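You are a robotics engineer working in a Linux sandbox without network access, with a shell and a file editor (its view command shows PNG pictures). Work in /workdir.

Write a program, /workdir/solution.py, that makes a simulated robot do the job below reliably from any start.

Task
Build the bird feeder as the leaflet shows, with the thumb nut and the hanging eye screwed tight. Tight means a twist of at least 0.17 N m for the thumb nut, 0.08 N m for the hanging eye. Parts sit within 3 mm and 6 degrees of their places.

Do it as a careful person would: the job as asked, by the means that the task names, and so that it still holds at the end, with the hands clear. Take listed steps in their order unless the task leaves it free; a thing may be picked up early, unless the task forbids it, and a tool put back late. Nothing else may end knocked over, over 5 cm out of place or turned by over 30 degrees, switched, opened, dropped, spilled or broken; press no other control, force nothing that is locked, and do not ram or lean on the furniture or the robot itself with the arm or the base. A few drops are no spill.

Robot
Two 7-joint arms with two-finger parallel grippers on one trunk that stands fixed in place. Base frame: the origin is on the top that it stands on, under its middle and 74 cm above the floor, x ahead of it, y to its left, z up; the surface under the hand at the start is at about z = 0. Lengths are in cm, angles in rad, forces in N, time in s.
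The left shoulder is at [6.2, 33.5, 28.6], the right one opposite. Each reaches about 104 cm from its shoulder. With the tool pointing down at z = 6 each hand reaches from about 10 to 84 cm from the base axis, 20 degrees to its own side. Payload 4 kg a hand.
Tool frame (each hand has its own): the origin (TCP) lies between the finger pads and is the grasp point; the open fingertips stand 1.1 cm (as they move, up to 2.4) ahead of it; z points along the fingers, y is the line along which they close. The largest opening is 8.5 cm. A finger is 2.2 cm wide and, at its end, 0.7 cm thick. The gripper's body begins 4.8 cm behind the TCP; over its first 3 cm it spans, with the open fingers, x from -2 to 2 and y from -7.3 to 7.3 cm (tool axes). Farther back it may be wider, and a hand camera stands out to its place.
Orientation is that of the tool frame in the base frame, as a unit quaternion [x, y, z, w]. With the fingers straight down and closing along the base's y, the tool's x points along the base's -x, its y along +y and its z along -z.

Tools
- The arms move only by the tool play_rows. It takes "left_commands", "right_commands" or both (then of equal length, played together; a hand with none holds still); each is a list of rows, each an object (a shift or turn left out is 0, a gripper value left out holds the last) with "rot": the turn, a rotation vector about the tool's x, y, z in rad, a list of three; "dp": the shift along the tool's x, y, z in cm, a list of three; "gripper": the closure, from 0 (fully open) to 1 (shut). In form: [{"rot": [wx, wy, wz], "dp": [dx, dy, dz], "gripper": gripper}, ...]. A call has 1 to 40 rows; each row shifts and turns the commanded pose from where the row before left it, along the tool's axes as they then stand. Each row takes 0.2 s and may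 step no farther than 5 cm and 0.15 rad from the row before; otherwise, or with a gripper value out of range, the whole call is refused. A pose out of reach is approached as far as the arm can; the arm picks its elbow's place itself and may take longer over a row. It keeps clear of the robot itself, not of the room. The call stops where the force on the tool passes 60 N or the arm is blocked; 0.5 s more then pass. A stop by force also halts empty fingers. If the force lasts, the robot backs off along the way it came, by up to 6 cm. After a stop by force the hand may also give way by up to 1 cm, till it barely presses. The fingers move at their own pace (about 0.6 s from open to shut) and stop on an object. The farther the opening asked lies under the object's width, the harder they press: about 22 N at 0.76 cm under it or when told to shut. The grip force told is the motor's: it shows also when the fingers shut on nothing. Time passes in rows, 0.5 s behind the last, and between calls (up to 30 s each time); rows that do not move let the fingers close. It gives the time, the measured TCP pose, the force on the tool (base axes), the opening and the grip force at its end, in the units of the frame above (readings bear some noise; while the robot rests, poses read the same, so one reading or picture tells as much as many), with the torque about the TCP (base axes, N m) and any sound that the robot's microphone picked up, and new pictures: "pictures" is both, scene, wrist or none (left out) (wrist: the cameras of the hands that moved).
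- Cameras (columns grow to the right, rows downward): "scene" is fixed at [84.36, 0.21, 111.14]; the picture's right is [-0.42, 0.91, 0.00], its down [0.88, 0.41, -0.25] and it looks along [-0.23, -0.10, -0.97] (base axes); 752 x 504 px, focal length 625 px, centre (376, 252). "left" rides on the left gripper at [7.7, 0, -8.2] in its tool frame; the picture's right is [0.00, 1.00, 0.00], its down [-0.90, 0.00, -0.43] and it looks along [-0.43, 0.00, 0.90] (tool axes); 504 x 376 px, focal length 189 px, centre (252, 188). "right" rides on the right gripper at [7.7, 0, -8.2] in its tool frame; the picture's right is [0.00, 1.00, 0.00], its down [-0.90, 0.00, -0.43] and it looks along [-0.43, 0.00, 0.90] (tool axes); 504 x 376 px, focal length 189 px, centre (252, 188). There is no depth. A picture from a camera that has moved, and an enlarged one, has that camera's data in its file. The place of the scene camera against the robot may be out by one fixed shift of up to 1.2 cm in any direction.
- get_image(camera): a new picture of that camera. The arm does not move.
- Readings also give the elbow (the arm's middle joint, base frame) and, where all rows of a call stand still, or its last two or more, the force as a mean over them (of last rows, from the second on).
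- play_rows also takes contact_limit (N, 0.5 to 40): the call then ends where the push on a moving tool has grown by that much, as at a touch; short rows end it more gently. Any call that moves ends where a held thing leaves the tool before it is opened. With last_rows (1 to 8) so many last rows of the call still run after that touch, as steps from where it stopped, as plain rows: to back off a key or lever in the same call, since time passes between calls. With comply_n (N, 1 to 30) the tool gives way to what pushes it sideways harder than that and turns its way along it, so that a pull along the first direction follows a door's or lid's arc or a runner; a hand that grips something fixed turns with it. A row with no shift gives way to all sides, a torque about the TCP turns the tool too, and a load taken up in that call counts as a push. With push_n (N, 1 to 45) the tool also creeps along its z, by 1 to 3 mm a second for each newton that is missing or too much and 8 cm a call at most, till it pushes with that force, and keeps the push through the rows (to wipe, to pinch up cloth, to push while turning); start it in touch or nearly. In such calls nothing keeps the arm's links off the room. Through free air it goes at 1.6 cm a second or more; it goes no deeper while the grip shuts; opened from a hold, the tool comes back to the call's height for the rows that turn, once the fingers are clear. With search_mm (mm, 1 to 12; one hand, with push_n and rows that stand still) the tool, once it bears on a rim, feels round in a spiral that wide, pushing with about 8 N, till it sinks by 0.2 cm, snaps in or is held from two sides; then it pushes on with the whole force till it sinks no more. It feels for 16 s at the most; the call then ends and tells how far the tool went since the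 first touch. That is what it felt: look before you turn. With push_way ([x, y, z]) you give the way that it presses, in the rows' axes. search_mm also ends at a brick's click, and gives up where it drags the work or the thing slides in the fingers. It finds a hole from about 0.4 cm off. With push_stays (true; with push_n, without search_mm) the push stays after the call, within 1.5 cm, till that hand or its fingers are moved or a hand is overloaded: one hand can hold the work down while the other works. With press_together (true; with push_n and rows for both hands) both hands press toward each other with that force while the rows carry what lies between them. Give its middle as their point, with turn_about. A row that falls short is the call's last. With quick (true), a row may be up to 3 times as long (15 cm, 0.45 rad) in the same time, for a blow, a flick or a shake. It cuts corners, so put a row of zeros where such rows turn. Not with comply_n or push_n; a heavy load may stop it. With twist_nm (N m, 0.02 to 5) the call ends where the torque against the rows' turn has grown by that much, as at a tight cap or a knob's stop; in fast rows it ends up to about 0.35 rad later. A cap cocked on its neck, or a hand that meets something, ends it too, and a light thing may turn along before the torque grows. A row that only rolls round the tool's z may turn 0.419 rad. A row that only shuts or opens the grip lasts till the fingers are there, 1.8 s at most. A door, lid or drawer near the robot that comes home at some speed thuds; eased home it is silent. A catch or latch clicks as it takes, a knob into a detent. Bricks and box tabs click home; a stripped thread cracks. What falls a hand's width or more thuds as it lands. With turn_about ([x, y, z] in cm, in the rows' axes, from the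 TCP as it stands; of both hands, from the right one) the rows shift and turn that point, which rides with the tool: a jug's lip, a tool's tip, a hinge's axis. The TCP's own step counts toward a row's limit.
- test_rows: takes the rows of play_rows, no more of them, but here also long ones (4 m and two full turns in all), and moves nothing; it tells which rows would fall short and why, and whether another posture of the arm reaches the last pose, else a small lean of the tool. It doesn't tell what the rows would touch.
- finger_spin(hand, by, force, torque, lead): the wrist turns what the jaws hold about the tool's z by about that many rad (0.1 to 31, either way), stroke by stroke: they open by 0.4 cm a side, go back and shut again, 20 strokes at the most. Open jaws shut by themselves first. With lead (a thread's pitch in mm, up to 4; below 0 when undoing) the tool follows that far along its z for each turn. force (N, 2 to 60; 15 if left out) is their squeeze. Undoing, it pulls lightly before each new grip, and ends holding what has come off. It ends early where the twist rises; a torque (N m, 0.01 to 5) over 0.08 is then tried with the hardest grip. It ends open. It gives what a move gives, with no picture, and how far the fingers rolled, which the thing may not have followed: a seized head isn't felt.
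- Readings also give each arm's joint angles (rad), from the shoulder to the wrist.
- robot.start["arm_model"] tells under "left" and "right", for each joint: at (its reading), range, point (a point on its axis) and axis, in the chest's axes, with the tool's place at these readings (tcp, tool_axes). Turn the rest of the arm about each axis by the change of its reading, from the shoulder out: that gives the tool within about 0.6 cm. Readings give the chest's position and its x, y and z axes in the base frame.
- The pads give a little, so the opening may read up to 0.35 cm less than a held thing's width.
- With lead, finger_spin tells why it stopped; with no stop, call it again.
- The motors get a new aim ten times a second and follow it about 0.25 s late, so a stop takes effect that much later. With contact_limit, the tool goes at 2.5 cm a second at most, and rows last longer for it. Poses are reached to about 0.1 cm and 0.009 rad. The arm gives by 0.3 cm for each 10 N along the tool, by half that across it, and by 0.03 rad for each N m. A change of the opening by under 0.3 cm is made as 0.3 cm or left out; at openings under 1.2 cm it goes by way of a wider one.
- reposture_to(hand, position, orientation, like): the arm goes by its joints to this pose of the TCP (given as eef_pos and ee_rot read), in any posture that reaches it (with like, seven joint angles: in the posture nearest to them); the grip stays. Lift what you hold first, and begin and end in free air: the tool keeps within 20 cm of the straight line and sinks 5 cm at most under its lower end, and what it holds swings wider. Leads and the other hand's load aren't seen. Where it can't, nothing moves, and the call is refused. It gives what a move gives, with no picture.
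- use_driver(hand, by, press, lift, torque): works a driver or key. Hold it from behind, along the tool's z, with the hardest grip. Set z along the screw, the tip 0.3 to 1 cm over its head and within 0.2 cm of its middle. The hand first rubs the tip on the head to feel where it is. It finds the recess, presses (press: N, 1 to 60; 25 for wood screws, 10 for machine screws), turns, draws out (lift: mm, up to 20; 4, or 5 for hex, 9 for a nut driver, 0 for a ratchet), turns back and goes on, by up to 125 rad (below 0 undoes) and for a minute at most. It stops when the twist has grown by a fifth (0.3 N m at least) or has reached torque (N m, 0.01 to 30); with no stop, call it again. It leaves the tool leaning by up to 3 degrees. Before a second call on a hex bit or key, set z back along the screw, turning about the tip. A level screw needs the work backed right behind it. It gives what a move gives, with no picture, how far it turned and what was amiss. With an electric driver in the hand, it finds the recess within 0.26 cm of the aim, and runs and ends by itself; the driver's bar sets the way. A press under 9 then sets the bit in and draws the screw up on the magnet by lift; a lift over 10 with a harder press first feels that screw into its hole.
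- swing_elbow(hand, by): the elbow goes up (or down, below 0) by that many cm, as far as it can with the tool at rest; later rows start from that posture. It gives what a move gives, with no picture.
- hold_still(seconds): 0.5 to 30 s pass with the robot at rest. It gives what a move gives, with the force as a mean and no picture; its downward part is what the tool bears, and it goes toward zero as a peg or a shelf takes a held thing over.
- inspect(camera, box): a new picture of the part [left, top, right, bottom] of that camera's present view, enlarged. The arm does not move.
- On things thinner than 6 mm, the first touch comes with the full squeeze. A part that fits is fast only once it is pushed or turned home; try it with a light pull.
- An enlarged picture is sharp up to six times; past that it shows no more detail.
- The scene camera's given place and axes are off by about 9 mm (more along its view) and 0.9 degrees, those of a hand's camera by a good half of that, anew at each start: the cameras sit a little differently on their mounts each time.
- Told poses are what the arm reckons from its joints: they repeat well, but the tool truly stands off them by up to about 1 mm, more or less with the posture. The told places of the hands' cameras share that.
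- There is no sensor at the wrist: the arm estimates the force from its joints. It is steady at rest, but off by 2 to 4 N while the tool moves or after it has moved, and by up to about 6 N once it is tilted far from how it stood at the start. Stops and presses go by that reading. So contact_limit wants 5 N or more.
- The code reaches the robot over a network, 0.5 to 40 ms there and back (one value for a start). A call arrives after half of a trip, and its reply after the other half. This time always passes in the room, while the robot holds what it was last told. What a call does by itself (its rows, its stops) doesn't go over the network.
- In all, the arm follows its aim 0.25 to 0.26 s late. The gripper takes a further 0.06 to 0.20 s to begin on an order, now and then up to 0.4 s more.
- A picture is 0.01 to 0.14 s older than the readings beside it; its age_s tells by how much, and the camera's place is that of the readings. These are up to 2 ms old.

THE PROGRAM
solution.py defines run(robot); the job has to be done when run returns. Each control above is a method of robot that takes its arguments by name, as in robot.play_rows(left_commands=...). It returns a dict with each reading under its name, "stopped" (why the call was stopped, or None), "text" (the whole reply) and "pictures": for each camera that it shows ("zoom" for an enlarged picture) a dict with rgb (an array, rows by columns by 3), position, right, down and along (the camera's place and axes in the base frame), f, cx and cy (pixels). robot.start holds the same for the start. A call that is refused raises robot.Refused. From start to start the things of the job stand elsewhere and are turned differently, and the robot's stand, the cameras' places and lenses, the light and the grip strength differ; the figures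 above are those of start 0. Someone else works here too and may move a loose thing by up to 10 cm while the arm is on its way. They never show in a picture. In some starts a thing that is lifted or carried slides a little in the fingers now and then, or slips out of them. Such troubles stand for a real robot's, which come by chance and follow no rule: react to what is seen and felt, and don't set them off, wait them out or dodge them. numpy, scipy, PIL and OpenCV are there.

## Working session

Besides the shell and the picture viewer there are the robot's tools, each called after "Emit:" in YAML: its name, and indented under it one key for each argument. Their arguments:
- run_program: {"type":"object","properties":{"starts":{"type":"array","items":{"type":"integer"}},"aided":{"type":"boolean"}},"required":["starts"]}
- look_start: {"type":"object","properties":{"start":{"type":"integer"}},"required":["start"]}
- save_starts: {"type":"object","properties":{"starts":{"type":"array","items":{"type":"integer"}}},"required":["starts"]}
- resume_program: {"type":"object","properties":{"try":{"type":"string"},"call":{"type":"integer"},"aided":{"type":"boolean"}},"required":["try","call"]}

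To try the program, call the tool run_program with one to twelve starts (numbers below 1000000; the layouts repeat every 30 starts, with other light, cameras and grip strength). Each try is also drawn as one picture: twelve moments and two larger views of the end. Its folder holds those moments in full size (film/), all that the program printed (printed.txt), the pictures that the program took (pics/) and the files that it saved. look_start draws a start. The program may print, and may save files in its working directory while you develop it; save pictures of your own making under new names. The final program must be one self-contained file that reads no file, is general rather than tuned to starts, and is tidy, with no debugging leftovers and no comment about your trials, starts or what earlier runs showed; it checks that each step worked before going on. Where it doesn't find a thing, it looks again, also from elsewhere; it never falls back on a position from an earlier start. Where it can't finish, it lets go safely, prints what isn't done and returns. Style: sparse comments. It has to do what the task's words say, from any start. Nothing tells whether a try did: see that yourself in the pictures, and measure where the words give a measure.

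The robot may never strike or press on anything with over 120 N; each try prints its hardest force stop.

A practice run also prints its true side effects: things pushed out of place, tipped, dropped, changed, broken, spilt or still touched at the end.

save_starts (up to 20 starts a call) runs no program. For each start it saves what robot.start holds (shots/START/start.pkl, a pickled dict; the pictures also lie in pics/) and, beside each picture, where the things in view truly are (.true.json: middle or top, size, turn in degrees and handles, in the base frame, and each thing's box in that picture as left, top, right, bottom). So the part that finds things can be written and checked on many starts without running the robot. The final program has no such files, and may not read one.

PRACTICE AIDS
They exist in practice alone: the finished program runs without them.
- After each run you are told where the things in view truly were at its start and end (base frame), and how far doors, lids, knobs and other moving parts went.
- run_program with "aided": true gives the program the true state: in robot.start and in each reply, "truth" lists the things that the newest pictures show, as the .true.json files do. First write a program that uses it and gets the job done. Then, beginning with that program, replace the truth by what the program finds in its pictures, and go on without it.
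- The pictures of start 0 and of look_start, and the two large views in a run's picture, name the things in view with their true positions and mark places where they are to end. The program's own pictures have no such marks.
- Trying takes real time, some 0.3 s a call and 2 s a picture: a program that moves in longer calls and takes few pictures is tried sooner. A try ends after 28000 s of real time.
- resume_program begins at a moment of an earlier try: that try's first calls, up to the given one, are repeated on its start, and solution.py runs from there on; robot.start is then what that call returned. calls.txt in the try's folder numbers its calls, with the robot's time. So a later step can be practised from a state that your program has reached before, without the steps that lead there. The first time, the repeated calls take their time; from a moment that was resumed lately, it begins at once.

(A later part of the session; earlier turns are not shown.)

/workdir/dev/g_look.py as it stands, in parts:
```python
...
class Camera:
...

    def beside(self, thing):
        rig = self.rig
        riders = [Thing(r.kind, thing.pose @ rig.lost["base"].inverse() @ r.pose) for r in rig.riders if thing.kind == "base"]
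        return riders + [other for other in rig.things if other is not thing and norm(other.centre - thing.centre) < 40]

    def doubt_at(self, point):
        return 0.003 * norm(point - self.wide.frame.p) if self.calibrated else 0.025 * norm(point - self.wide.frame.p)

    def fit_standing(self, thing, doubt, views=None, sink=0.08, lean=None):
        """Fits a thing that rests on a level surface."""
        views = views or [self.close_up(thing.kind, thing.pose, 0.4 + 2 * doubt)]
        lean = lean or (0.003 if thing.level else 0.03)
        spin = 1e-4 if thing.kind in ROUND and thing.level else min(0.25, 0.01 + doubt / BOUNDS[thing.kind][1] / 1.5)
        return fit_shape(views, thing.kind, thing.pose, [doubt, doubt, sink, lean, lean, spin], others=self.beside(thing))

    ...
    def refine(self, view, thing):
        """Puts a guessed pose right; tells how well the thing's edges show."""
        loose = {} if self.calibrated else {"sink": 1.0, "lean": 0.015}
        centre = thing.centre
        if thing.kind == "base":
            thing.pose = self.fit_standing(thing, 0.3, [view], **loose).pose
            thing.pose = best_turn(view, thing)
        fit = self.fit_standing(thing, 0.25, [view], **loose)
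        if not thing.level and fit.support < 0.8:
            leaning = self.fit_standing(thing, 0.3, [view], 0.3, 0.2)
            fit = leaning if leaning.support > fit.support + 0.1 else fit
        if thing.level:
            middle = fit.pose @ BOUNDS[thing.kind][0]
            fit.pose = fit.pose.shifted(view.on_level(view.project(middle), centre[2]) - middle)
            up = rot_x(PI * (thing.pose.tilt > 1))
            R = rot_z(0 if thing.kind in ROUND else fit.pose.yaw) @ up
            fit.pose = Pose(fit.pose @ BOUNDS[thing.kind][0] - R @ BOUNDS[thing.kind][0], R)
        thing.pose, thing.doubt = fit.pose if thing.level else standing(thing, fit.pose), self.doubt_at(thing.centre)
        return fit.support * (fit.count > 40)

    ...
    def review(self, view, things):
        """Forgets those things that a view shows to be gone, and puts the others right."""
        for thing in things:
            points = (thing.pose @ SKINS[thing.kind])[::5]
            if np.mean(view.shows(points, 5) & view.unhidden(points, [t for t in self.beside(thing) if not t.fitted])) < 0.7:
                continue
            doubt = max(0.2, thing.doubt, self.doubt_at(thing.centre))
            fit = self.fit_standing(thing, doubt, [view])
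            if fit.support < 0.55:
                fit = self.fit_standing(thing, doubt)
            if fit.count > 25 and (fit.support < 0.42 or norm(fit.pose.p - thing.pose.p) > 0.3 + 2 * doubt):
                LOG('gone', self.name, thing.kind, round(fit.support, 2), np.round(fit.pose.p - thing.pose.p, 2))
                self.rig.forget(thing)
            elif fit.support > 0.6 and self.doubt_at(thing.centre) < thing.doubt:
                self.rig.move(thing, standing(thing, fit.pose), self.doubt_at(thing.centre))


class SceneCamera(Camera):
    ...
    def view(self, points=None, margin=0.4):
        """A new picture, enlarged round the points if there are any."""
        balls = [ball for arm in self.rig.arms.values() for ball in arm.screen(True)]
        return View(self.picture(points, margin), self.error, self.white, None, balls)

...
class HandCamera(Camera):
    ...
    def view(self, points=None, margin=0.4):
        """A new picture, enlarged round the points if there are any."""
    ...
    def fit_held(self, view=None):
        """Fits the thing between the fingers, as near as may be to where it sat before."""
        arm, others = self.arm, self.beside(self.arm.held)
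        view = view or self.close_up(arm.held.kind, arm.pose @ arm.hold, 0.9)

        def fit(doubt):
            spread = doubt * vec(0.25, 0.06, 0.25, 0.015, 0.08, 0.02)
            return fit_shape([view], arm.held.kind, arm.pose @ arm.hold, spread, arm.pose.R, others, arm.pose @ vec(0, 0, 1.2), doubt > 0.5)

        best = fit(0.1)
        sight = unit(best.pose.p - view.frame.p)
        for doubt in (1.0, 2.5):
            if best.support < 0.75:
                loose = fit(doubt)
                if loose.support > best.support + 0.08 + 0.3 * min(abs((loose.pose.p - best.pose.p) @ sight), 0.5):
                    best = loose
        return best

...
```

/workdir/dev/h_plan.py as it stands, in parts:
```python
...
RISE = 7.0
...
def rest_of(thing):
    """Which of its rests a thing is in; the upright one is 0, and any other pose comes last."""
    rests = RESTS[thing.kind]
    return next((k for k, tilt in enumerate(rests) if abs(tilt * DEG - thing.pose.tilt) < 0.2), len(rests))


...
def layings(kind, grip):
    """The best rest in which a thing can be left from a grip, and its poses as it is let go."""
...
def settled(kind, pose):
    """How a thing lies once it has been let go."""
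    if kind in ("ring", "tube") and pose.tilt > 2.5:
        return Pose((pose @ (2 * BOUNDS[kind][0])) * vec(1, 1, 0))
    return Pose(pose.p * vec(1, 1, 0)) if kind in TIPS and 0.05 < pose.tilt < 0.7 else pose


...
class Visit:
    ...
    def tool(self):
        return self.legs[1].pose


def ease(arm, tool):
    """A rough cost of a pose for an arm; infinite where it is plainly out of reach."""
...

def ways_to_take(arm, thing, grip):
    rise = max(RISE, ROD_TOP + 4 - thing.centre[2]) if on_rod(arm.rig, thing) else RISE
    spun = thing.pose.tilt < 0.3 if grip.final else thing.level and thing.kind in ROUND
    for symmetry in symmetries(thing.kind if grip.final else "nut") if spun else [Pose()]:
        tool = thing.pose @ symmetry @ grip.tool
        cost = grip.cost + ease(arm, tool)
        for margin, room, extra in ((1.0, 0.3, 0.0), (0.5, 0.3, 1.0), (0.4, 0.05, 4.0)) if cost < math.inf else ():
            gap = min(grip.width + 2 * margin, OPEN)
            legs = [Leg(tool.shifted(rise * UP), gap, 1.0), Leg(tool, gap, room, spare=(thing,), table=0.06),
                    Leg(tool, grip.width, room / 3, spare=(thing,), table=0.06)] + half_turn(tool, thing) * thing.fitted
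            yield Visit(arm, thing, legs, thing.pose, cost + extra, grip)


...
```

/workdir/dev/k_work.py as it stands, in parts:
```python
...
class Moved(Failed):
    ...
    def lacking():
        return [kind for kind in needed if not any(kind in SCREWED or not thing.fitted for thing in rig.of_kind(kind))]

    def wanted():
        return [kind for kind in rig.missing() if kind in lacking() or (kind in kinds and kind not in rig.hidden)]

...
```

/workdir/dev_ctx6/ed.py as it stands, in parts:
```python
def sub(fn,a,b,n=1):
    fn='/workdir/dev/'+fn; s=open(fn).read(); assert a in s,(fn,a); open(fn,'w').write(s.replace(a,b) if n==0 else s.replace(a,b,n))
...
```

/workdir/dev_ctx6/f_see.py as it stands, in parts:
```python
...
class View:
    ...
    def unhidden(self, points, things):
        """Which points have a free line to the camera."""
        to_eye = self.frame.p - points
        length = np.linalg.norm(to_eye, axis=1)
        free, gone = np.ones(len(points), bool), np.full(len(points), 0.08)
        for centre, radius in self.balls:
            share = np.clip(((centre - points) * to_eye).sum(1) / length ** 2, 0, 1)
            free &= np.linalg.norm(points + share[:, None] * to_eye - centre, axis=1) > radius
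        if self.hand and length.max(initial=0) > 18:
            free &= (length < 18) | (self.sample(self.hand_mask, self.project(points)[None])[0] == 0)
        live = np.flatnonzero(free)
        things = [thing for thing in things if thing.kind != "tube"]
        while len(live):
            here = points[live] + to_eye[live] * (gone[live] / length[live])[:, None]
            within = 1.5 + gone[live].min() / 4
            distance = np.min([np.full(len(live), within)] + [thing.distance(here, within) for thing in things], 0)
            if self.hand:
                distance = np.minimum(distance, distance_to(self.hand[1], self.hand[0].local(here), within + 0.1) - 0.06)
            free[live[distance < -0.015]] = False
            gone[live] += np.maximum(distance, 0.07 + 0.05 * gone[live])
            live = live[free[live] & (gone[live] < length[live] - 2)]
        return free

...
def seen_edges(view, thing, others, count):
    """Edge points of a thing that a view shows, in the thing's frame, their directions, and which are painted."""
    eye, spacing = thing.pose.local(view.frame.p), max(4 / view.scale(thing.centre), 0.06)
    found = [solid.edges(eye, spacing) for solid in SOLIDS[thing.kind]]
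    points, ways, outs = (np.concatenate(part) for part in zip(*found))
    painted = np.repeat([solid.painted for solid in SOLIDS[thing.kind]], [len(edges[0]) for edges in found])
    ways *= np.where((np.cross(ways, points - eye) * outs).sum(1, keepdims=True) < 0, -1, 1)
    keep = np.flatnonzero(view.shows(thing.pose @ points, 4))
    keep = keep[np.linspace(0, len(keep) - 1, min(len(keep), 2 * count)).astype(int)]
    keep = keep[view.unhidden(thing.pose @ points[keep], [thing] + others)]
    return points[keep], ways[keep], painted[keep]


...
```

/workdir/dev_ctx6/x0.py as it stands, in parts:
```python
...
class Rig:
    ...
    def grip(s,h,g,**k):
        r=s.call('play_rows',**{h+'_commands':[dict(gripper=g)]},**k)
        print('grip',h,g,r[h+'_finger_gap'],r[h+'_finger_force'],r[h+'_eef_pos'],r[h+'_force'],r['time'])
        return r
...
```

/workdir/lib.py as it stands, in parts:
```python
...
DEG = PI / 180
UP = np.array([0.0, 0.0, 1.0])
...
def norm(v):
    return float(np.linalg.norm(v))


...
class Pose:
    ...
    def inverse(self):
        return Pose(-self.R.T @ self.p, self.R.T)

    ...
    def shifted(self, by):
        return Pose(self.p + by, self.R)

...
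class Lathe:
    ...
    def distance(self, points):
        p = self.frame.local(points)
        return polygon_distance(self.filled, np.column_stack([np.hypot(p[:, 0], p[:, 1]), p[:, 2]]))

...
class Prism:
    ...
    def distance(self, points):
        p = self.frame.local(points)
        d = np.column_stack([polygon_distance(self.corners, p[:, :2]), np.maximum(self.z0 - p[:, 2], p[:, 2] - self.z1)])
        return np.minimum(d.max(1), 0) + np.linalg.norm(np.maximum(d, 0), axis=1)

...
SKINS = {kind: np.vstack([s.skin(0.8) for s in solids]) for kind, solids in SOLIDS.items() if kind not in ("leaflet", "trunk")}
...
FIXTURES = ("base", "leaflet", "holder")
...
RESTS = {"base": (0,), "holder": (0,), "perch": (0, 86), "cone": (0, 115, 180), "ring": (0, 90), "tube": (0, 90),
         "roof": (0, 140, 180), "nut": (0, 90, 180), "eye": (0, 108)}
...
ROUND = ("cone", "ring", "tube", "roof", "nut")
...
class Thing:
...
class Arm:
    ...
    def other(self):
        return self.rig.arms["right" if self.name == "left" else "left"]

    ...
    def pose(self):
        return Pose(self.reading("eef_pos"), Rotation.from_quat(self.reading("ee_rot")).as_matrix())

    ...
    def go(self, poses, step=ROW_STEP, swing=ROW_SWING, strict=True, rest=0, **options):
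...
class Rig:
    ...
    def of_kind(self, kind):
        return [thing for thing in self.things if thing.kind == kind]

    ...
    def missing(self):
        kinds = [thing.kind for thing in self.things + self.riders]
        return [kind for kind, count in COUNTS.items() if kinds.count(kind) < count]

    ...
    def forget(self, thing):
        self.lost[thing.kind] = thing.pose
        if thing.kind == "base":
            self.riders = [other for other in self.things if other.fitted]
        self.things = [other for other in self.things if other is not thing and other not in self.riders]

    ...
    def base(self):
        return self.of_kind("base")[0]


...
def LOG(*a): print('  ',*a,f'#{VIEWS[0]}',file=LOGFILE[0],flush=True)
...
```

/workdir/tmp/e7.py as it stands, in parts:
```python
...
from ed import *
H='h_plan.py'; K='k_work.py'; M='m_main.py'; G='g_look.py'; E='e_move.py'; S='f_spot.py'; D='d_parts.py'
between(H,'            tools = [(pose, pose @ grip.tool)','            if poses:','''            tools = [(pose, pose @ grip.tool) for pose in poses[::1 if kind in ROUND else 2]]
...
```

```bash
cd /workdir; cat dev/k_work.py
```

```text
# ---------------------------------------------------------------- keeping track

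class Moved(Failed):
    """A thing is not where the plan had it."""


def use(arm):
    """Gives one arm the table to itself."""
    arm.other.park()
    arm.rig.active = arm


def hover(rig, point, turned, facing=None):
    """Brings a hand's camera high over a point, or as near as an arm gets; tells whether that worked."""
    def remoteness(arm):
        return abs(norm((point - arm.chain.shoulder)[:2]) - 38) + 12 * (arm is not rig.active)

    for arm in sorted(rig.workers() or rig.arms.values(), key=remoteness):
        use(arm)
        out = (point - arm.chain.shoulder) * vec(1, 1, 0)
        for (most, height), more in itertools.product(((70, HIGH - 8), (55, HIGH)), (0, 0.8, -0.8, 1.6, -1.6, PI)):
            yaw = bearing(out if facing is None else point - facing) + turned + more
            place = vec(*arm.chain.shoulder[:2], height) + np.clip(norm(out), 28, most) * unit(out) - 5 * heading(yaw)
            with contextlib.suppress(Blocked):
                arm.travel([arm.leg(Pose(place, tool_axes(yaw)), 2.5)])
                return True
    return False


def examine(rig, kind, point, reach):
    """Looks from several sides for a part that may lie any way at all round a point."""
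    around, views = point + (reach + BOUNDS[kind][1]) * np.vstack([np.eye(3), -np.eye(3)]), []
    for angle in bearing(point) + np.array([0, 4, 8, 2, 6, 10, 1, 5, 9, 3, 7, 11]) * PI / 6:
        eye = vec(*point[:2], HIGH) + 0.4 * (HIGH - point[2]) * heading(angle)
        sight = np.linspace(point, eye, 60)[8:]
        if len(views) < 3 and all(norm(eye - view.frame.p) > 0.35 * (HIGH - point[2]) for view in views):
            if all(thing.distance(sight, 1).min() > 0 for thing in rig.things) and hover(rig, eye, 0, point):
                views += [view for view in [rig.active.camera.view(around, 0)] if view.shows(point, 20)]
    fit = locate(views, kind, point, reach, rig.things)
    if fit.support > 0.55:
        thing = Thing(kind, levelled(kind, fit.pose), 0.15)
        thing.fitted = kind in SCREWED and thing.pose.tilt < 0.3 and norm((thing.pose.p - rig.base.pose.p)[:2]) < 0.5
        rig.things.append(thing)


def survey(rig, needed, kinds=tuple(COUNTS)):
    """Finds what is missing: by the scene camera, then with the arms out of its way, then with the hands.
    What stays hidden is left till it is needed."""
    views, examined = [], []

    def lacking():
        return [kind for kind in needed if not any(kind in SCREWED or not thing.fitted for thing in rig.of_kind(kind))]

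    def wanted():
        return [kind for kind in rig.missing() if kind in lacking() or (kind in kinds and kind not in rig.hidden)]

    def strays():
        return [kind for kind in wanted() if kind in rig.lost and kind not in FIXTURES and "base" not in rig.missing()]

    def complete(camera):
        views.append(camera.view())
        camera.review(views[-1], rig.loose())
        camera.search(views[-1], kinds)
        for kind in strays() if camera is not rig.scene else ():
            spots = [(point, reach) for point, reach in blobs(views[-1], kind, alike(rig.things, kind))
                     if norm(point - views[-1].frame.p) < 60 and on_table(views[-1], Thing(kind, Pose(point - UP)), rig.things)]
            for point, reach in sorted(spots, key=lambda spot: norm(spot[0] - rig.lost[kind].p))[:2]:
                if kind in wanted() and len(examined) < 5 and all(norm(point - old) > 3 for old in examined):
                    examined.append(point)
                    examine(rig, kind, point + UP, reach + 1)
        return not wanted()

    def lookouts():
        """Where things were last, then round the feeder, then what no picture has shown, then all over the table."""
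        for kind in wanted():
            places = [rig.lost[kind]] if kind in rig.lost else [holder.pose for holder in rig.of_kind("holder") if kind == "perch"]
            yield from ((place.p, turned) for place in places for turned in (0, 2.2) if kind in wanted())
        yield from ((rig.base.pose.p + 16 * heading(k * PI / 2), 0, rig.base.pose.p) for k in range(4) if strays())
        for turned in (0, PI):
            points = table_points(rig, 12 if len(rig.ground) > 5 else 40, 4.0)
            points = points[np.min([thing.distance(points, 2) for thing in rig.things], 0) > 1]
            for _ in range(6):
                for view in views:
                    points = points[~(view.shows(points, 12) & view.unhidden(points, rig.things) & (view.f > 3 * view.frame.local(points)[:, 2]))]
                if len(points):
                    near = np.linalg.norm(points[:, None] - points, axis=2) < 14
                    pull = near.sum(1) / (10 + np.min([np.linalg.norm(points - thing.centre, axis=1) for thing in rig.things], 0))
                    yield points[pull.argmax()], turned
                    points = points[~near[pull.argmax()]]
            views.clear()

    if complete(rig.scene) or (any([arm.park() for arm in rig.arms.values()]) and complete(rig.scene)):
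        return
    if any(hover(rig, *lookout) and complete(rig.active.camera) for lookout in lookouts()):
        return
    rig.hidden |= set(wanted())
    if lacking():
        raise Stuck("not found: " + ", ".join(lacking()))


def search_seats(rig, seats):
    """A part that was lost over its place may have dropped in there."""
    kind = seats[0].kind
    for seat in seats:
        point = rig.base.pose @ seat.pose @ BOUNDS[kind][0]
        if kind in rig.missing() and kind in rig.lost and norm((rig.lost[kind].p - point)[:2]) < 4:
            examine(rig, kind, point, 4.0)


def check_surroundings(visit):
    """Looks whether anything has been moved while the arm was on its way."""
    arm, rig = visit.arm, visit.arm.rig
    near = [thing for thing in rig.loose() if thing.distance(visit.tool.p[None], 30)[0] < 25 and thing is not visit.thing]
    for camera in (arm.camera, rig.scene) if near else ():
        camera.review(camera.view(), near)
        if any(thing not in rig.things for thing in near):
            raise Moved("something has been moved")


# ---------------------------------------------------------------- handling

@contextlib.contextmanager
def visiting(visit):
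    """Goes to the top of a visit; after trouble below, comes straight back up."""
    arm = visit.arm
    use(arm)
    try:
        arm.travel(visit.legs)
    except Blocked:
        arm.rig.barred.append((arm, visit.tool))
        raise
    try:
        yield arm
    except Failed:
        rise = visit.legs[0].pose.p[2] - arm.pose.p[2]
        if rise > 0.5:
            with contextlib.suppress(Failed):
                arm.go([arm.pose.shifted(rise * UP)], step=1.0)
        raise


def measure_hold(arm):
    """Looks how the thing sits in the fingers."""
    fit = arm.camera.fit_held()
    hold = arm.pose.inverse() @ fit.pose
    LOG('hold', round(fit.support, 2), np.round(hold.p - arm.hold.p, 2), np.round(rotvec_of(hold.R @ arm.hold.R.T) / DEG, 1), arm.gap)
    if fit.support < 0.4 or abs(arm.gap - arm.grip.width) > 0.45:
        arm.setbacks += 2
        raise Failed(f"the {arm.held.kind} does not sit right in the fingers")
    arm.hold, arm.held.pose = hold, fit.pose


def sight_loose(arm, thing, doubt):
    """Looks at a thing that is about to be taken and puts its pose right."""
    view = arm.camera.close_up(thing.kind, thing.pose, 0.4 + 2 * doubt)
    fit = arm.camera.fit_standing(thing, doubt, [view])
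    LOG('loose', thing.kind, round(fit.support, 2), np.round(fit.pose.p - thing.pose.p, 2))
    if fit.support < 0.42:
        arm.rig.refute(thing)
        raise Moved(f"the {thing.kind} is not where it was")
    pose = standing(thing, fit.pose)
    if thing.kind == "ring" and thing.level:
        pose = pose @ port_turn(view, Thing("ring", fit.pose))
    thing.pose, thing.doubt = pose, 0.0


def grasp(visit):
    """Goes down and shuts the fingers on the thing, unless a closer look calls for another plan."""
    arm, thing, tool = visit.arm, visit.thing, visit.place.inverse() @ visit.tool
    arm.set_gap(visit.legs[0].gap)
    check_surroundings(visit)
    sight_loose(arm, thing, 0.25 + thing.doubt)
    down = replace(visit.legs[1], pose=thing.pose @ tool, room=0.6 * visit.legs[1].room, table=0.03)
    above = down.pose.shifted(visit.legs[0].pose.p - visit.tool.p)
    if thing.pose.apart(visit.place, 6) > 1.5 or not arm.way_clear(above, [down]):
        return False
    arm.go([above, down.pose.shifted(UP * 5)])
    arm.go([down.pose], contact_limit=10)
    sight_loose(arm, thing, 0.12)
    if down.pose.apart(thing.pose @ tool, 3) > 0.5:
        raise Moved(f"the {thing.kind} has shifted")
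    arm.set_gap(0)
    if abs(arm.gap - visit.grip.width) > 0.45:
        LOG('gap', arm.gap)
        arm.set_gap(down.gap)
        arm.rig.refute(thing)
        raise Failed(f"the fingers did not shut on the {thing.kind} as planned")
    hold = arm.pose.inverse() @ thing.pose
    arm.held, arm.grip, arm.setbacks = thing, visit.grip, 0
    arm.hold = hold.shifted(vec(0, tool.inverse().p[1] - hold.p[1], 0))
    fit = arm.camera.fit_standing(thing, 0.1)
    if fit.support > 0.5:
        arm.hold = arm.pose.inverse() @ fit.pose
    LOG('closed', arm.gap, round(fit.support, 2), np.round(arm.hold.p - hold.p, 2))
    return True


def take(visit):
    with visiting(visit) as arm:
        if grasp(visit):
            arm.go([arm.aim.shifted(visit.legs[0].pose.p - visit.tool.p)], step=1.5)
            measure_hold(arm)


def let_go(arm, gap):
    arm.held.pose = arm.pose @ arm.hold
    arm.held = None
    arm.set_gap(arm.gap + 0.3)
    arm.set_gap(gap)


def lay(visit):
    """Sets the held thing down on the table; feels its way from higher up if it is unsure of the hold."""
    thing, sure = visit.thing, False
    with visiting(visit) as arm:
        check_surroundings(visit)
        with contextlib.suppress(Failed):
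            measure_hold(arm)
            sure = True
        tool = visit.place @ arm.hold.inverse()
        arm.go([tool.shifted((0.8 if sure else 4) * UP)], step=2)
        arm.go([tool.shifted(-0.05 * UP)], step=0.2, strict=False, contact_limit=7)
        let_go(arm, visit.legs[1].gap)
        thing.pose, thing.doubt = settled(thing.kind, visit.place), 0.2
        if thing.pose is not visit.place or not sure:
            thing.doubt = 0.5
        arm.go([tool.shifted(RISE * UP)], step=1.5)
        arm.camera.review(arm.camera.view(), [thing])


def lower(arm, place, step=0.2, limit=7):
    """Lowers the held thing towards a place till it bears; tells how much of the way is left."""
    arm.go([place.shifted(-0.15 * UP) @ arm.hold.inverse()], step=step, strict=False, contact_limit=limit)
    LOG('lower', np.round((arm.pose @ arm.hold).p - place.p, 2), np.round(arm.reading('force'), 1))
    return (arm.pose @ arm.hold).p[2] - place.p[2]


def enter(arm, place, height):
    """Sinks the held thing to a height over a place; where it bears on the rim, tries again a little to either side.
    Gives the place as it was found."""
    across = unit(arm.pose.R[:, 0] * vec(1, 1, 0))
    for k, side in [(0, 0), (1, 0), (-1, 0), (2, 0), (-2, 0), (0, 1), (0, -1), (3, 0), (-3, 0)]:
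        aim = place.shifted(0.1 * (k * across + side * np.cross(UP, across)) + height * UP)
        if k or side:
            arm.go([arm.aim.shifted(0.4 * UP)])
            arm.go_exactly(aim.shifted((left + 0.3) * UP) @ arm.hold.inverse())
        lower(arm, aim)
        measure_hold(arm)
        left = (arm.pose @ arm.hold).p[2] - aim.p[2]
        if left < 0.25:
            return aim.shifted(-height * UP)
    raise Failed(f"the {arm.held.kind} does not go in")


def sight_base(arm, views, mouth):
    """The base's pose as this arm sees it, truest at the mouth. Once the roof is on, that shows where the rod is."""
    rig, base = arm.rig, arm.rig.base
    roof = next((thing for thing in rig.of_kind("roof") if thing.fitted), None)

    def fit_base(views, pose, doubt):
        spread = doubt * vec(1, 1, 0.4, 0.01, 0.01, 0.06)
        return fit_shape(views, "base", pose, spread, others=arm.camera.beside(base), centre=pose @ mouth)

    fit = arm.camera.fit_standing(roof, 0.4, views) if roof else fit_base(views, base.pose, 0.2)
    LOG('base', round(fit.support, 2), np.round(fit.pose.p - roof.pose.p if roof else fit.pose @ mouth - base.pose @ mouth, 3))
    if fit.support < 0.4:
        rig.forget(base)
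        raise Moved("the base is not where it was")
    pose = fit.pose
    if roof:
        pose = base.pose.shifted(fit.pose.p - roof.pose.p)
        rig.move(base, standing(base, pose))
        rod = fit_base(views[-1:], pose, 0.06)
        LOG('rod', round(rod.support, 2), np.round(rod.pose @ mouth - pose @ mouth, 3))
        pose = rod.pose if rod.support > 0.7 else pose
    seen = Pose(pose @ mouth - rot_z(pose.yaw) @ mouth, rot_z(pose.yaw))
    rig.move(base, standing(base, seen))
    return seen


def line_up(visit):
    """Brings the held thing just over its socket or the rod's tip; gives its place as this arm sees it."""
    arm, base, seat = visit.arm, visit.arm.rig.base, visit.seat
    mouth = seat.pose.p + seat.depth * UP if seat.kind == "perch" else ROD_TOP * UP
    relative = base.pose.inverse() @ visit.place
    around = mouth + np.array([[1, 1, 0.5], [-1, -1, -1.5], [1, -1, 0], [-1, 1, 0]])

    def over(height):
        return (seen @ relative).shifted((mouth[2] - relative.p[2] + height) * UP) @ arm.hold.inverse()

    if seat.kind == "roof":
        arm.go([arm.aim @ Pose((-8, 0, 0))], rest=2)
    views = [arm.camera.view(base.pose @ DISH), arm.camera.view(base.pose @ around)]
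    seen = sight_base(arm, views, mouth)
    if seat.kind == "roof":
        arm.go([over(RISE)])
    arm.go([over(2.5)], rest=2)
    measure_hold(arm)
    if seat.kind != "roof":
        seen = sight_base(arm, views + [arm.camera.view(base.pose @ around)], mouth)
    arm.go_exactly(over(0.4))
    return seen @ relative


def run_down(arm, strokes, depth):
    """Screws the held thing down by half turns; tells whether it came to a firm stop."""
    top, width = arm.aim, arm.gap
    centre = top @ (arm.hold.p * vec(1, 0, 1))
    square = Pose(centre, rot_z(top.yaw)) @ arm.grip.tool

    def at(stroke, angle):
        return (square if stroke else top).turned(-angle * UP, centre).shifted(-min(0.05 * stroke, depth) * UP)

    for stroke in range(strokes):
        if stroke:
            arm.set_gap(3.6)
            if stroke == 1:
                arm.go([at(stroke, PI)])
            arm.go([at(stroke, PI / 2), at(stroke, 0)], swing=0.4)
            arm.go_exactly(at(stroke, 0))
            arm.set_gap(0)
        angle = 0.0
        while angle < PI - 0.05:
            ahead = [at(stroke, a) for a in (PI / 2, PI) if a > angle + 0.05]
            free = arm.go(ahead, swing=0.27 if stroke else ROW_SWING, strict=False, twist_nm=0.3)
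            angle = PI if free else max(angle + 0.02, wrap(top.yaw - arm.pose.yaw - PI / 2) + PI / 2)
            LOG('stroke', stroke, free, round(angle, 2), np.round(arm.pose.p - top.p, 2), arm.gap, forces(arm))
            if not free and arm.held.kind == "nut":
                return True
            for _ in range(0 if free else 5):
                if arm.gap < width + 0.07:
                    angle += 0.06
                    arm.go([at(stroke, angle)], rest=2, strict=False)
                    LOG('on', arm.gap, forces(arm))
            if arm.gap > width + 0.07 and arm.held.kind == "eye":
                arm.go([at(stroke, angle - 0.1)], strict=False)
                return True
    return False


def screw(arm, seat):
    """Screws the nut or the eye tight; the flat eye prises the fingers apart when it is."""
    thing, base = arm.held, arm.rig.base
    thing.fitted, base.doubt = True, 0.4
    try:
        tight = run_down(arm, 12 if thing.kind == "nut" else 16, max(0.0, (arm.aim @ arm.hold).p[2] - seat.pose.p[2]))
    finally:
        if arm.held:
            let_go(arm, 3.6)
    for _ in range(4 if thing.kind == "nut" else 0):
        stopped = arm.rig.call("finger_spin", hand=arm.name, by=12.6, lead=1.0, torque=0.3)["stopped"] or ""
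        tight = "torque asked" in stopped or "too hard" in stopped
        if tight:
            break
    arm.set_gap(4.0)
    arm.go([arm.pose @ Pose((0, 0, -6))], step=2)
    place = sight_base(arm, [arm.camera.close_up("nut", thing.pose, 3.0)], ROD_TOP * UP) @ seat.pose
    thing.pose = Pose(place.p, rot_z(thing.pose.yaw))
    fit = arm.camera.fit_standing(thing, 0.08, sink=0.3)
    LOG('after', round(fit.support, 2), np.round(fit.pose.p - place.p, 2), round(fit.pose.tilt / DEG, 1), 't', arm.rig.state['time'])
    if fit.support > 0.55 and fit.pose.p[2] > place.p[2] + 0.3:
        thing.pose, tight = fit.pose, False
    if not tight:
        raise Failed(f"the {thing.kind} does not come tight")


def screw_on(visit, seat):
    """Takes up the screwing of a part that is on the rod already; tells whether it is tight now."""
    with visiting(visit) as arm:
        if not grasp(visit):
            return False
        screw(arm, seat)
        return True


def seat_part(visit):
    thing, seat = visit.thing, visit.seat
    with visiting(visit) as arm:
        arm.setbacks += 1
        place = line_up(visit)
        if seat.kind in ("cone", "roof") + SCREWED:
            place = enter(arm, place, ROD_TOP - (0.37 if seat.kind == "eye" else 1.5) - seat.pose.p[2])
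        if seat.kind in SCREWED:
            left = lower(arm, place) if seat.kind == "nut" else (arm.pose @ arm.hold).p[2] - place.p[2]
            arm.go([place.shifted((left - 0.05) * UP) @ arm.hold.inverse()], strict=False)
            return screw(arm, seat)
        if seat.kind != "perch" and lower(arm, place.shifted((seat.depth + 0.8) * UP), 0.5, 10) > 0.3:
            raise Failed(f"the {thing.kind} catches on the way down")
        enter(arm, place, 0.0)
        let_go(arm, visit.legs[1].gap)
        arm.go([arm.pose @ Pose((0, 0, -6))], step=2)
        thing.pose = place
        fit = arm.camera.fit_standing(thing, 0.15, sink=0.3, lean=0.03)
        LOG('after', round(fit.support, 2), np.round(fit.pose.p - place.p, 2), round(fit.pose.tilt / DEG, 1), 't', arm.rig.state['time'])
        if fit.support < 0.3 or norm(fit.pose.p - place.p) > 0.35 or fit.pose.tilt > 5 * DEG:
            thing.pose = fit.pose
            raise Failed(f"the {thing.kind} does not sit in its place")
        thing.pose, thing.fitted = Pose(arm.rig.base.pose @ seat.pose.p, place.R), True
```

```bash
cd /workdir; cat dev/m_main.py dev/x1.py dev/x2.py dev/x3.py dev/t_all.py dev/t_drop.py dev/mk.sh dev/t_res.py
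```

```text
# ---------------------------------------------------------------- the job

def get_ready(rig):
    """Clears the view, sets the cameras right by the base, and finds everything."""
    for arm in rig.arms.values():
        arm.go([Pose(vec(*arm.pose.p[:2], max(HIGH, arm.pose.p[2])), arm.pose.R)], strict=False)
    for arm in rig.arms.values():
        arm.park()
    survey(rig, ("base",), ("base", "leaflet"))
    for arm in 2 * sorted(rig.arms.values(), key=lambda arm: abs(norm((rig.base.centre - arm.chain.shoulder)[:2]) - 45)):
        for thing in rig.of_kind("base") + rig.of_kind("holder") + rig.of_kind("roof"):
            if not arm.camera.calibrated:
                with contextlib.suppress(Failed):
                    use(arm)
                    arm.camera.calibrate(thing)
        if arm.camera.calibrated and not rig.scene.calibrated:
            arm.park()
            rig.scene.calibrate(rig.base)
            for leaflet in rig.of_kind("leaflet"):
                rig.forget(leaflet)
            rig.scene.search(rig.scene.view())
            if "leaflet" in rig.missing():
                survey(rig, (), ("leaflet",))
    if not rig.workers():
        raise Failed("neither hand gets a good look at the base")


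def set_aside(arm):
    """Leaves the held thing on a roomy spot near by."""
    thing = arm.held
    for spot in good_spots(arm.rig, thing, arm, [arm], 12):
        visit = best_visit(visits_to_lay(arm, thing, arm.hold, arm.grip.width, places_at(thing.kind, arm.grip, spot)), 2)
        if visit:
            return lay(visit)
    raise Failed(f"there is no room to set the {thing.kind} down")


def fetch(rig, seats):
    """Takes the part that comes next, or clears the way to it."""
    kind = seats[0].kind
    started = [thing for thing in rig.of_kind(kind) if thing.fitted and kind in SCREWED]
    if started:
        visits = list(filter(None, (visit_to_take(arm, started[0], GRIPS[kind][0]) for arm in rig.workers())))
        if not visits:
            raise Failed(f"the {kind} cannot be reached")
        if screw_on(min(visits, key=lambda visit: visit.cost), seats[0]):
            seats.clear()
        return
    visit = Planner(rig, seats).choose([thing for thing in rig.loose() if thing.kind == kind])
    LOG('TAKE', visit.thing.kind, visit.arm.name, visit.thing.centre.round(), visit.aside, rig.caution, rig.state['time'])
    take(visit)
    if visit.aside and visit.arm.held:
        set_aside(visit.arm)


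def deliver(arm, seats):
    """Brings the held part to its seat, or to where it can be taken better."""
    for ample in (arm.rig.supposing, contextlib.nullcontext) if arm.held.kind == seats[0].kind else ():
        with ample():
            visit = arm.grip.final and arm.setbacks < 2 and visit_to_seat(arm, arm.held, arm.hold, arm.grip.width, seats)
            visit = visit or Planner(arm.rig, seats).relay(arm, arm.held, arm.hold, arm.grip)
        if visit and visit.seat:
            seat_part(visit)
            return seats.remove(visit.seat)
        if visit:
            LOG('LAY', visit.place.p.round(), round(visit.place.tilt / DEG))
            return lay(visit)
    return set_aside(arm)


def advance(rig, seats):
    """Does the next thing towards filling one of the seats."""
    arm = next((arm for arm in rig.arms.values() if arm.held), None)
    if "base" in rig.missing():
        survey(rig, ("base",))
    if arm and arm.held:
        return deliver(arm, seats)
    search_seats(rig, seats)
    survey(rig, ("base", seats[0].kind))
    return fetch(rig, seats)


def persist(work, done, setbacks):
    """Repeats some work till it is done, through so many setbacks."""
    for _ in range(4 * setbacks):
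        if done():
            return
        try:
            work()
        except Failed as trouble:
            print(f"Setback: {trouble}.")
            setbacks -= 4 if isinstance(trouble, Stuck) else 1
            if setbacks <= 0:
                raise
    raise Failed("the work makes no headway")


def clear_away(rig):
    """Sets down what is held and takes the hands away."""
    for arm in sorted(rig.arms.values(), key=lambda arm: arm is not rig.active):
        with contextlib.suppress(Failed):
            persist(lambda: set_aside(arm), lambda: arm.held is None, 3)
        with contextlib.suppress(Failed):
            if arm.held:
                arm.go([arm.pose.shifted(-arm.pose.p[2] * UP)], step=0.5, strict=False, contact_limit=7)
                let_go(arm, min(arm.gap + 2, OPEN))
        with contextlib.suppress(Failed):
            arm.park()


def run(robot):
    rig, steps = Rig(robot), [list(seats) for seats in STEPS]
    try:
        persist(lambda: get_ready(rig), lambda: rig.scene.calibrated, 5)
        for seats in steps:
            persist(lambda: advance(rig, seats), lambda: not seats, 8 + 2 * len(seats))
        print("The feeder is built.")
    except Failed as trouble:
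        print(f"Stopped: {trouble}. Not done:", ", ".join(seat.kind for seats in steps for seat in seats))
    clear_away(rig)
import pickle, time, json
NAMES={'feeder base':'base','perch':'perch','seed cone':'cone','port ring':'ring','seed tube':'tube','feeder roof':'roof','thumb nut':'nut','hanging eye':'eye','leaflet':'leaflet','perch holder':'holder'}
def from_truth(T):
    out=[]
    for t in T:
        k=NAMES[t['name']]; R=rot_z(t['yaw']*DEG)
        if t['tilt']: R=R@rot_x(t['tilt']*DEG)
        out.append(Thing(k,Pose(np.array(t['centre'])-R@vec(0,0,t['size'][2]/2),R)))
        if not t['tilt']: out[-1].pose.p[2]=t['foot_top_z'][0]
    return out
def overlay(view,things,others=(),gamma=.7,col=(0,0,255)):
    im=(255*(view.rgb[:,:,::-1]/255.)**gamma).astype(np.uint8).copy()
    for t in things:
        P,W,O=seen_edges(view,t,[o for o in others if o is not t],500)
        for u,o in zip(view.project(t.pose@P),O):
            x,y=np.rint(u).astype(int); im[y,x]=col if o else (255,0,255)
    return im
def fingers(gap):
    p,r=hand_solids(gap); return p+r[:7]
def load_view(fn,which='zoom',err=None):
    d=pickle.load(open(fn,'rb')); return View(d[which],err,table_colour(View(d['full'])),(Pose(*d['pose']),fingers(d['gap'])))
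def truth_of(s):
    import sys; sys.path.insert(0,'/workdir/dev'); import ext
    return from_truth(ext.things(s%30))
def show(p): return f"{np.round(p.p,3)} yaw {p.yaw/DEG:.2f} tilt {np.round(p.R[:2,2]/DEG,2)}"
import base64, os
import inspect as _insp
np.set_printoptions(legacy='1.25',suppress=True)
def forces(a): return f"F{np.round(a.reading('force'),1)} M{np.round(a.reading('moment'),2)}"
import builtins; T0=time.time()
LOGFILE=[None]; VIEWS=[0]; CALLS=[0]
def LOG(*a): print('  ',*a,f'#{VIEWS[0]}',file=LOGFILE[0],flush=True)
def record_views(cls):
    old=cls.view
    def view(s,*a,**k):
        v=old(s,*a,**k); rig=s.rig; VIEWS[0]+=1; st=_insp.stack(0); arm=getattr(s,'arm',None)
        pickle.dump(dict(jpg=cv2.imencode('.jpg',v.rgb,[1,97,cv2.IMWRITE_JPEG_SAMPLING_FACTOR,cv2.IMWRITE_JPEG_SAMPLING_FACTOR_444])[1],told=(v.told.p,v.told.R),f=v.f,mid=v.middle,err=(s.error.p,s.error.R),white=s.white,tool=arm and (arm.pose.p,arm.pose.R),gap=arm and arm.gap,balls=v.balls,
          things=[(t.kind,t.pose.p,t.pose.R,t.doubt,t.fitted) for t in rig.things],held=rig.things.index(arm.held) if arm and arm.held else None,by=[f.function for f in st[1:5]],time=rig.state['time'],arm=s.name,truth=rig.state.get('truth')),open(f'v_{VIEWS[0]:03d}.pkl','wb'))
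        return v
    cls.view=view
def recorded(fn):
    d=pickle.load(open(fn,'rb')); p,R=d['told']
    v=View(dict(rgb=cv2.imdecode(d['jpg'],1),position=p,right=R[:,0],down=R[:,1],along=R[:,2],f=d['f'],cx=d['mid'][0]+.5,cy=d['mid'][1]+.5),Pose(*d['err']),d['white'],d['tool'] and (Pose(*d['tool']),fingers(d['gap'])),d.get('balls',()))
    v.things=[Thing(k,Pose(p,R),do,f) for k,p,R,do,f in d['things']]; v.held=None if d['held'] is None else v.things[d['held']]; v.by=d['by']; v.tool=d['tool'] and Pose(*d['tool']); v.time=d['time']; v.gap=d['gap']; v.name=d['arm']; v.truth=d.get('truth')
    return v
def save_state(rig,name,extra=None):
    cam=lambda c:dict(err=(c.error.p,c.error.R),cal=c.calibrated,white=c.white)
    d=dict(things=[(t.kind,t.pose.p,t.pose.R,t.doubt,t.fitted) for t in rig.things],
      arms={n:dict(cam(a.camera),held=rig.things.index(a.held) if a.held else None,hold=(a.hold.p,a.hold.R) if a.held else None,aim=(a.aim.p,a.aim.R),grip=(a.grip.tool.p,a.grip.tool.R,a.grip.width,a.grip.cost,a.grip.final) if a.held else None) for n,a in rig.arms.items()},
      scene=cam(rig.scene),start=rig.first,ground=rig.ground,active=rig.active and rig.active.name,extra=extra,lost={k:(p.p,p.R) for k,p in rig.lost.items()},state={k:v for k,v in rig.state.items() if k!='pictures'})
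    pickle.dump(d,open(f'state_{name}.pkl','wb'))
def load_state(rig,d):
    rig.things=[Thing(k,Pose(p,R),do,f) for k,p,R,do,f in d['things']]
    def cam(c,e): c.error=Pose(*e['err']); c.calibrated=e['cal']; c.white=e['white']; c.wide.frame=c.wide.told@c.error
    cam(rig.scene,d['scene'])
    for n,a in rig.arms.items():
        e=d['arms'][n]; cam(a.camera,e); a.aim=Pose(*e['aim'])
        if e['held'] is not None: a.held=rig.things[e['held']]; a.hold=Pose(*e['hold']); g=e['grip']; a.grip=Grip(Pose(*g[:2]),*g[2:])
    rig.ground=d['ground']; rig.active=rig.arms.get(d['active']); rig.lost={k:Pose(*p) for k,p in d['lost'].items()}
class Wrap:
    def __init__(s,robot,start): s.r=robot; s.start=start
    def __getattr__(s,k):
        f=getattr(s.r,k)
        if k=='Refused': return f
        def g(**a):
            try: r=f(**a)
            except s.r.Refused as e: LOG('REFUSED',k,str(e)[:200],np.round(a.get('like',0),2)); raise
            CALLS[0]+=1
            if time.time()-T0>3300: builtins.print('TOO LONG'); raise SystemExit
            if k=='test_rows' and 'fall short' in r['text']: LOG('TEST',r['text'][:400])
            if k=='reposture_to': pass
            if r.get('stopped') and 'changed by as much as was asked' not in r['stopped']: LOG('stopped:',r['stopped'][:200])
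            for line in r['text'].splitlines():
                if 'sound' in line.lower() or 'heard' in line.lower(): LOG(line[:150])
            return r
        return g
def dev_run(robot,state=None,stop=None):
    global Rig, advance, print, STEPS
    import builtins, traceback
    LOGFILE[0]=open('log.txt','w'); record_views(HandCamera); record_views(SceneCamera)
    def print(*a,file=None,**k):
        builtins.print(*a,file=LOGFILE[0],flush=True)
        if file is None: builtins.print(*a,f'#{VIEWS[0]}')
    d=state and pickle.load(open(state,'rb')); RealRig,real_advance=Rig,advance
    if d: STEPS=[[STEPS[d['extra'][0]][k] for k in d['extra'][1]]]+STEPS[d['extra'][0]+1:]; skipped=d['extra'][0]
    def Rig(w):
        rig=RealRig(w); rig.first=dict(w.start)
        if d: rig.state.update(robot.start); rig.state.update(robot.hold_still(seconds=.5)); load_state(rig,d)
        return rig
    def advance(rig,seats):
        n=[k for k,s in enumerate(ALL_STEPS) if seats[0] in s][0]
        save_state(rig,f'{CALLS[0]:03d}',(n,[ALL_STEPS[n].index(s) for s in seats])); LOG('-- call',CALLS[0],'t',rig.state['time'])
        if stop is not None: stop(rig,n)
        real_advance(rig,seats)
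    try: main_run(Wrap(robot,d['start'] if d else robot.start))
    except SystemExit: pass
    except Exception: print(traceback.format_exc()[-1500:])
ALL_STEPS=list(STEPS); main_run=run
def force_drops(robot,plan):
    """plan(kind, k, random) -> phase or None for the k-th first taking of a kind"""
    global take, line_up
    R=np.random.default_rng(int(robot.start['pictures']['scene']['rgb'].sum())%100000)
    st=dict(phase=None,seen={},again=False); real_take,real_line,real_play=take,line_up,Arm.play
    def spill(arm):
        builtins_print('FORCED',st['phase'],arm.held.kind,(arm.pose@arm.hold).p.round(),f'#{VIEWS[0]}'); LOG('FORCED',st['phase'])
        st['phase']=None; st['again']=True
        try: arm.set_gap(min(arm.gap+2,OPEN))
        finally:
            if arm.held:
                t=arm.held; arm.held=None; arm.set_gap(0); arm.held=t; arm.drop()
    def take(visit):
        real_take(visit); arm=visit.arm
        if arm.held and visit.grip.final and not st['again']:
            k=arm.held.kind; st['seen'][k]=st['seen'].get(k,0)+1; st['phase']=plan(k,st['seen'][k],R)
            if st['phase']=='lift': spill(arm)
    def line_up(visit):
        if st['phase'] in('top','mid'): spill(visit.arm)
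        r=real_line(visit)
        if st['phase']=='mouth': spill(visit.arm)
        st['again']=False
        return r
    def play(s,rows,**o):
        if st['phase']=='mid' and s.held and len(rows)>6:
            n=int(len(rows)*R.uniform(.3,.8)); real_play(s,rows[:n],**o); spill(s)
        return real_play(s,rows,**o)
    Arm.play=play
import builtins; builtins_print=builtins.print
def run(robot): dev_run(robot)
def run(robot):
    force_drops(robot,lambda k,n,R:R.choice(['top','mouth'] if k in('tube','roof') else ['mid','top','top','mouth']) if R.random()<(.3 if k=='perch' else .5) else None)
    dev_run(robot)
#!/bin/bash
cd /workdir; cat dev/[a-r]_*.py > lib.py; cat lib.py "$@" > solution.py; cat dev/x1.py dev/x2.py >> lib.py; python3 -c "import solution"
def run(robot):
    n0=[0]
    def stop(rig,n):
        n0[0]+=1
        if n0[0]>1: raise SystemExit
    dev_run(robot,'/workdir/runs/026_start0/state_116.pkl',stop)
```

```bash
cd /workdir; rm -rf dev_ctx7; cp -r dev dev_ctx7; cat dev/ed.py; cat > tmp/e1.py <<'EOF'
import sys; sys.path.insert(0,'/workdir/dev')
from ed import *
# 1 occluders
sub('f_see.py','''        things = [thing for thing in things if thing.kind != "tube"]
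''','''        things = [thing for thing in things if thing.kind != "tube" or not thing.fitted]
''')
sub('f_see.py','''view.unhidden(thing.pose @ points[keep], [thing] + others)''','''view.unhidden(thing.pose @ points[keep], [thing] * (thing.kind != "tube") + others)''')
sub('g_look.py','''    def beside(self, thing):
        rig = self.rig
        riders = [Thing(r.kind, thing.pose @ rig.lost["base"].inverse() @ r.pose) for r in rig.riders if thing.kind == "base"]
        return riders + [other for other in rig.things if other is not thing and norm(other.centre - thing.centre) < 40]
''','''    def beside(self, thing):
        """What may hide parts of a thing. A tube in the hand is looked through."""
        rig = self.rig
        clear = [thing] + [arm.held for arm in rig.arms.values() if arm.held and arm.held.kind == "tube"]
        riders = [replace(r, pose=thing.pose @ rig.lost["base"].inverse() @ r.pose) for r in rig.riders if thing.kind == "base"]
        return riders + [other for other in rig.things if other not in clear and norm(other.centre - thing.centre) < 40]
''')
sub('h_plan.py','''def ways_to_take(arm, thing, grip):
''','''def in_the_dark(arm, thing, tool):
    """Whether something stands between the hand's camera and the thing on the way down."""
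    eye = tool @ arm.camera.mount.p
    lines = np.vstack([np.linspace(thing.centre, eye + rise * UP, 12)[1:] for rise in (0, RISE)])
    return any(other.distance(lines, 0.5).min() < 0.4 for other in arm.rig.loose() if other is not thing and other.kind not in FIXTURES)


def ways_to_take(arm, thing, grip):
''')
sub('h_plan.py','''        cost = grip.cost + ease(arm, tool)
        for margin''','''        cost = grip.cost + ease(arm, tool)
        cost += 2.5 * (cost < math.inf and in_the_dark(arm, thing, tool))
        for margin''')
# 2 odd poses
sub('g_look.py','''        if not thing.level and fit.support < 0.8:
''','''        skin = fit.pose @ SKINS[thing.kind]
        if not thing.level and fit.support < 0.8 and any(other.distance(skin, 1).min() < 0.5 for other in self.beside(thing)):
''')
sub('h_plan.py','''    rests = RESTS[thing.kind]
    return next((k for k, tilt in enumerate(rests) if abs(tilt * DEG - thing.pose.tilt) < 0.2), len(rests))
''','''    rests, rolled = RESTS[thing.kind], thing.kind not in ROUND and abs(thing.pose.R[2, 0]) > 0.15
    return next((k for k, tilt in enumerate(rests) if abs(tilt * DEG - thing.pose.tilt) < 0.2 and not rolled), len(rests))
''')
sub('k_work.py','''    fit = arm.camera.fit_standing(thing, doubt, [view])
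    LOG('loose', thing.kind, round(fit.support, 2), np.round(fit.pose.p - thing.pose.p, 2))
    if fit.support < 0.42:
''','''    fit = arm.camera.fit_standing(thing, doubt, [view], lean=0.1 * (rest_of(thing) == len(RESTS[thing.kind])))
    LOG('loose', thing.kind, round(fit.support, 2), fit.count, np.round(fit.pose.p - thing.pose.p, 2))
    if fit.count < 50:
        return
    if fit.support < 0.42:
''')
sub('k_work.py','''        arm.go([tool.shifted(RISE * UP)], step=1.5)
        arm.camera.review(arm.camera.view(), [thing])
''','''        arm.go([tool.shifted(RISE * UP)], step=1.5)
        if sure and layings(thing.kind, arm.grip)[0] < len(RESTS[thing.kind]):
            arm.camera.review(arm.camera.view(), [thing])
        else:
            arm.rig.forget(thing)
''')
sub('k_work.py','''        thing.pose, thing.doubt = settled(thing.kind, visit.place), 0.2
        if thing.pose is not visit.place or not sure:
            thing.doubt = 0.5
''','''        thing.pose = settled(thing.kind, visit.place)
        thing.doubt = 0.2 if thing.pose is visit.place else 0.5
''')
sub('k_work.py','''        return [kind for kind in wanted() if kind in rig.lost and kind not in FIXTURES and "base" not in rig.missing()]
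''','''        return [kind for kind in wanted() if kind in [*rig.lost, *lacking()] and kind not in FIXTURES and rig.of_kind("base")]
''')
sub('k_work.py','''norm(spot[0] - rig.lost[kind].p))[:2]''','''norm(spot[0] - rig.lost.get(kind, rig.base.pose).p))[:2]''')
# 4 fit_held
sub('g_look.py','''            if best.support < 0.75:
                loose = fit(doubt)
                if loose.support > best.support + 0.08 + 0.3 * min(abs((loose.pose.p - best.pose.p) @ sight), 0.5):
                    best = loose
''','''            loose = fit(doubt) if best.support < 0.92 else best
            if loose.support > best.support + 0.05 + 0.2 * min(abs((loose.pose @ pivot - best.pose @ pivot) @ sight), 0.5):
                best = loose
''')
# 5
sub('g_look.py','''if fit.count > 25 and (fit.support''','''if fit.count > (120 if thing.kind == "base" else 25) and (fit.support''')
EOF
python3 tmp/e1.py; cat tmp/hold2.py
```

```text
def sub(fn,a,b,n=1):
    fn='/workdir/dev/'+fn; s=open(fn).read(); assert a in s,(fn,a); open(fn,'w').write(s.replace(a,b) if n==0 else s.replace(a,b,n))
def between(fn,a,b,new):
    fn='/workdir/dev/'+fn; s=open(fn).read(); i=s.index(a); j=s.index(b,i) if b else len(s); open(fn,'w').write(s[:i]+new+s[j:])
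import pickle,numpy as np
D=pickle.load(open('/workdir/tmp/h0.pkl','rb'))+pickle.load(open('/workdir/tmp/h1.pkl','rb'))
def rule(gate,m,c,key):
    def f(d):
        b=0
        for i in (1,2):
            if d['sup'][b]<gate and d['sup'][i]>d['sup'][b]+m+c*min(d[key][i],.5): b=i
        return b
    return f
for name,r in dict(old=rule(.75,.08,.3,'along0'),a=rule(2,.08,.3,'along'),b=rule(2,.05,.2,'along'),c=rule(2,.03,.1,'along'),d=rule(2,0,0,'along')).items():
    print(name,end=': ')
    for k in ('perch','cone','ring','tube','roof','nut','eye'):
        z=[d['err'][r(d)] for d in D if d['kind']==k and d['a']==0 and d['s']==(0,0,0)]; p=[d['err'][r(d)] for d in D if d['kind']==k and not(d['a']==0 and d['s']==(0,0,0))]
        print(f"{k} {np.mean(z):.2f}/{max(z):.2f} {np.mean(np.array(p)>.15):.2f}",end=' | ')
    print()
```

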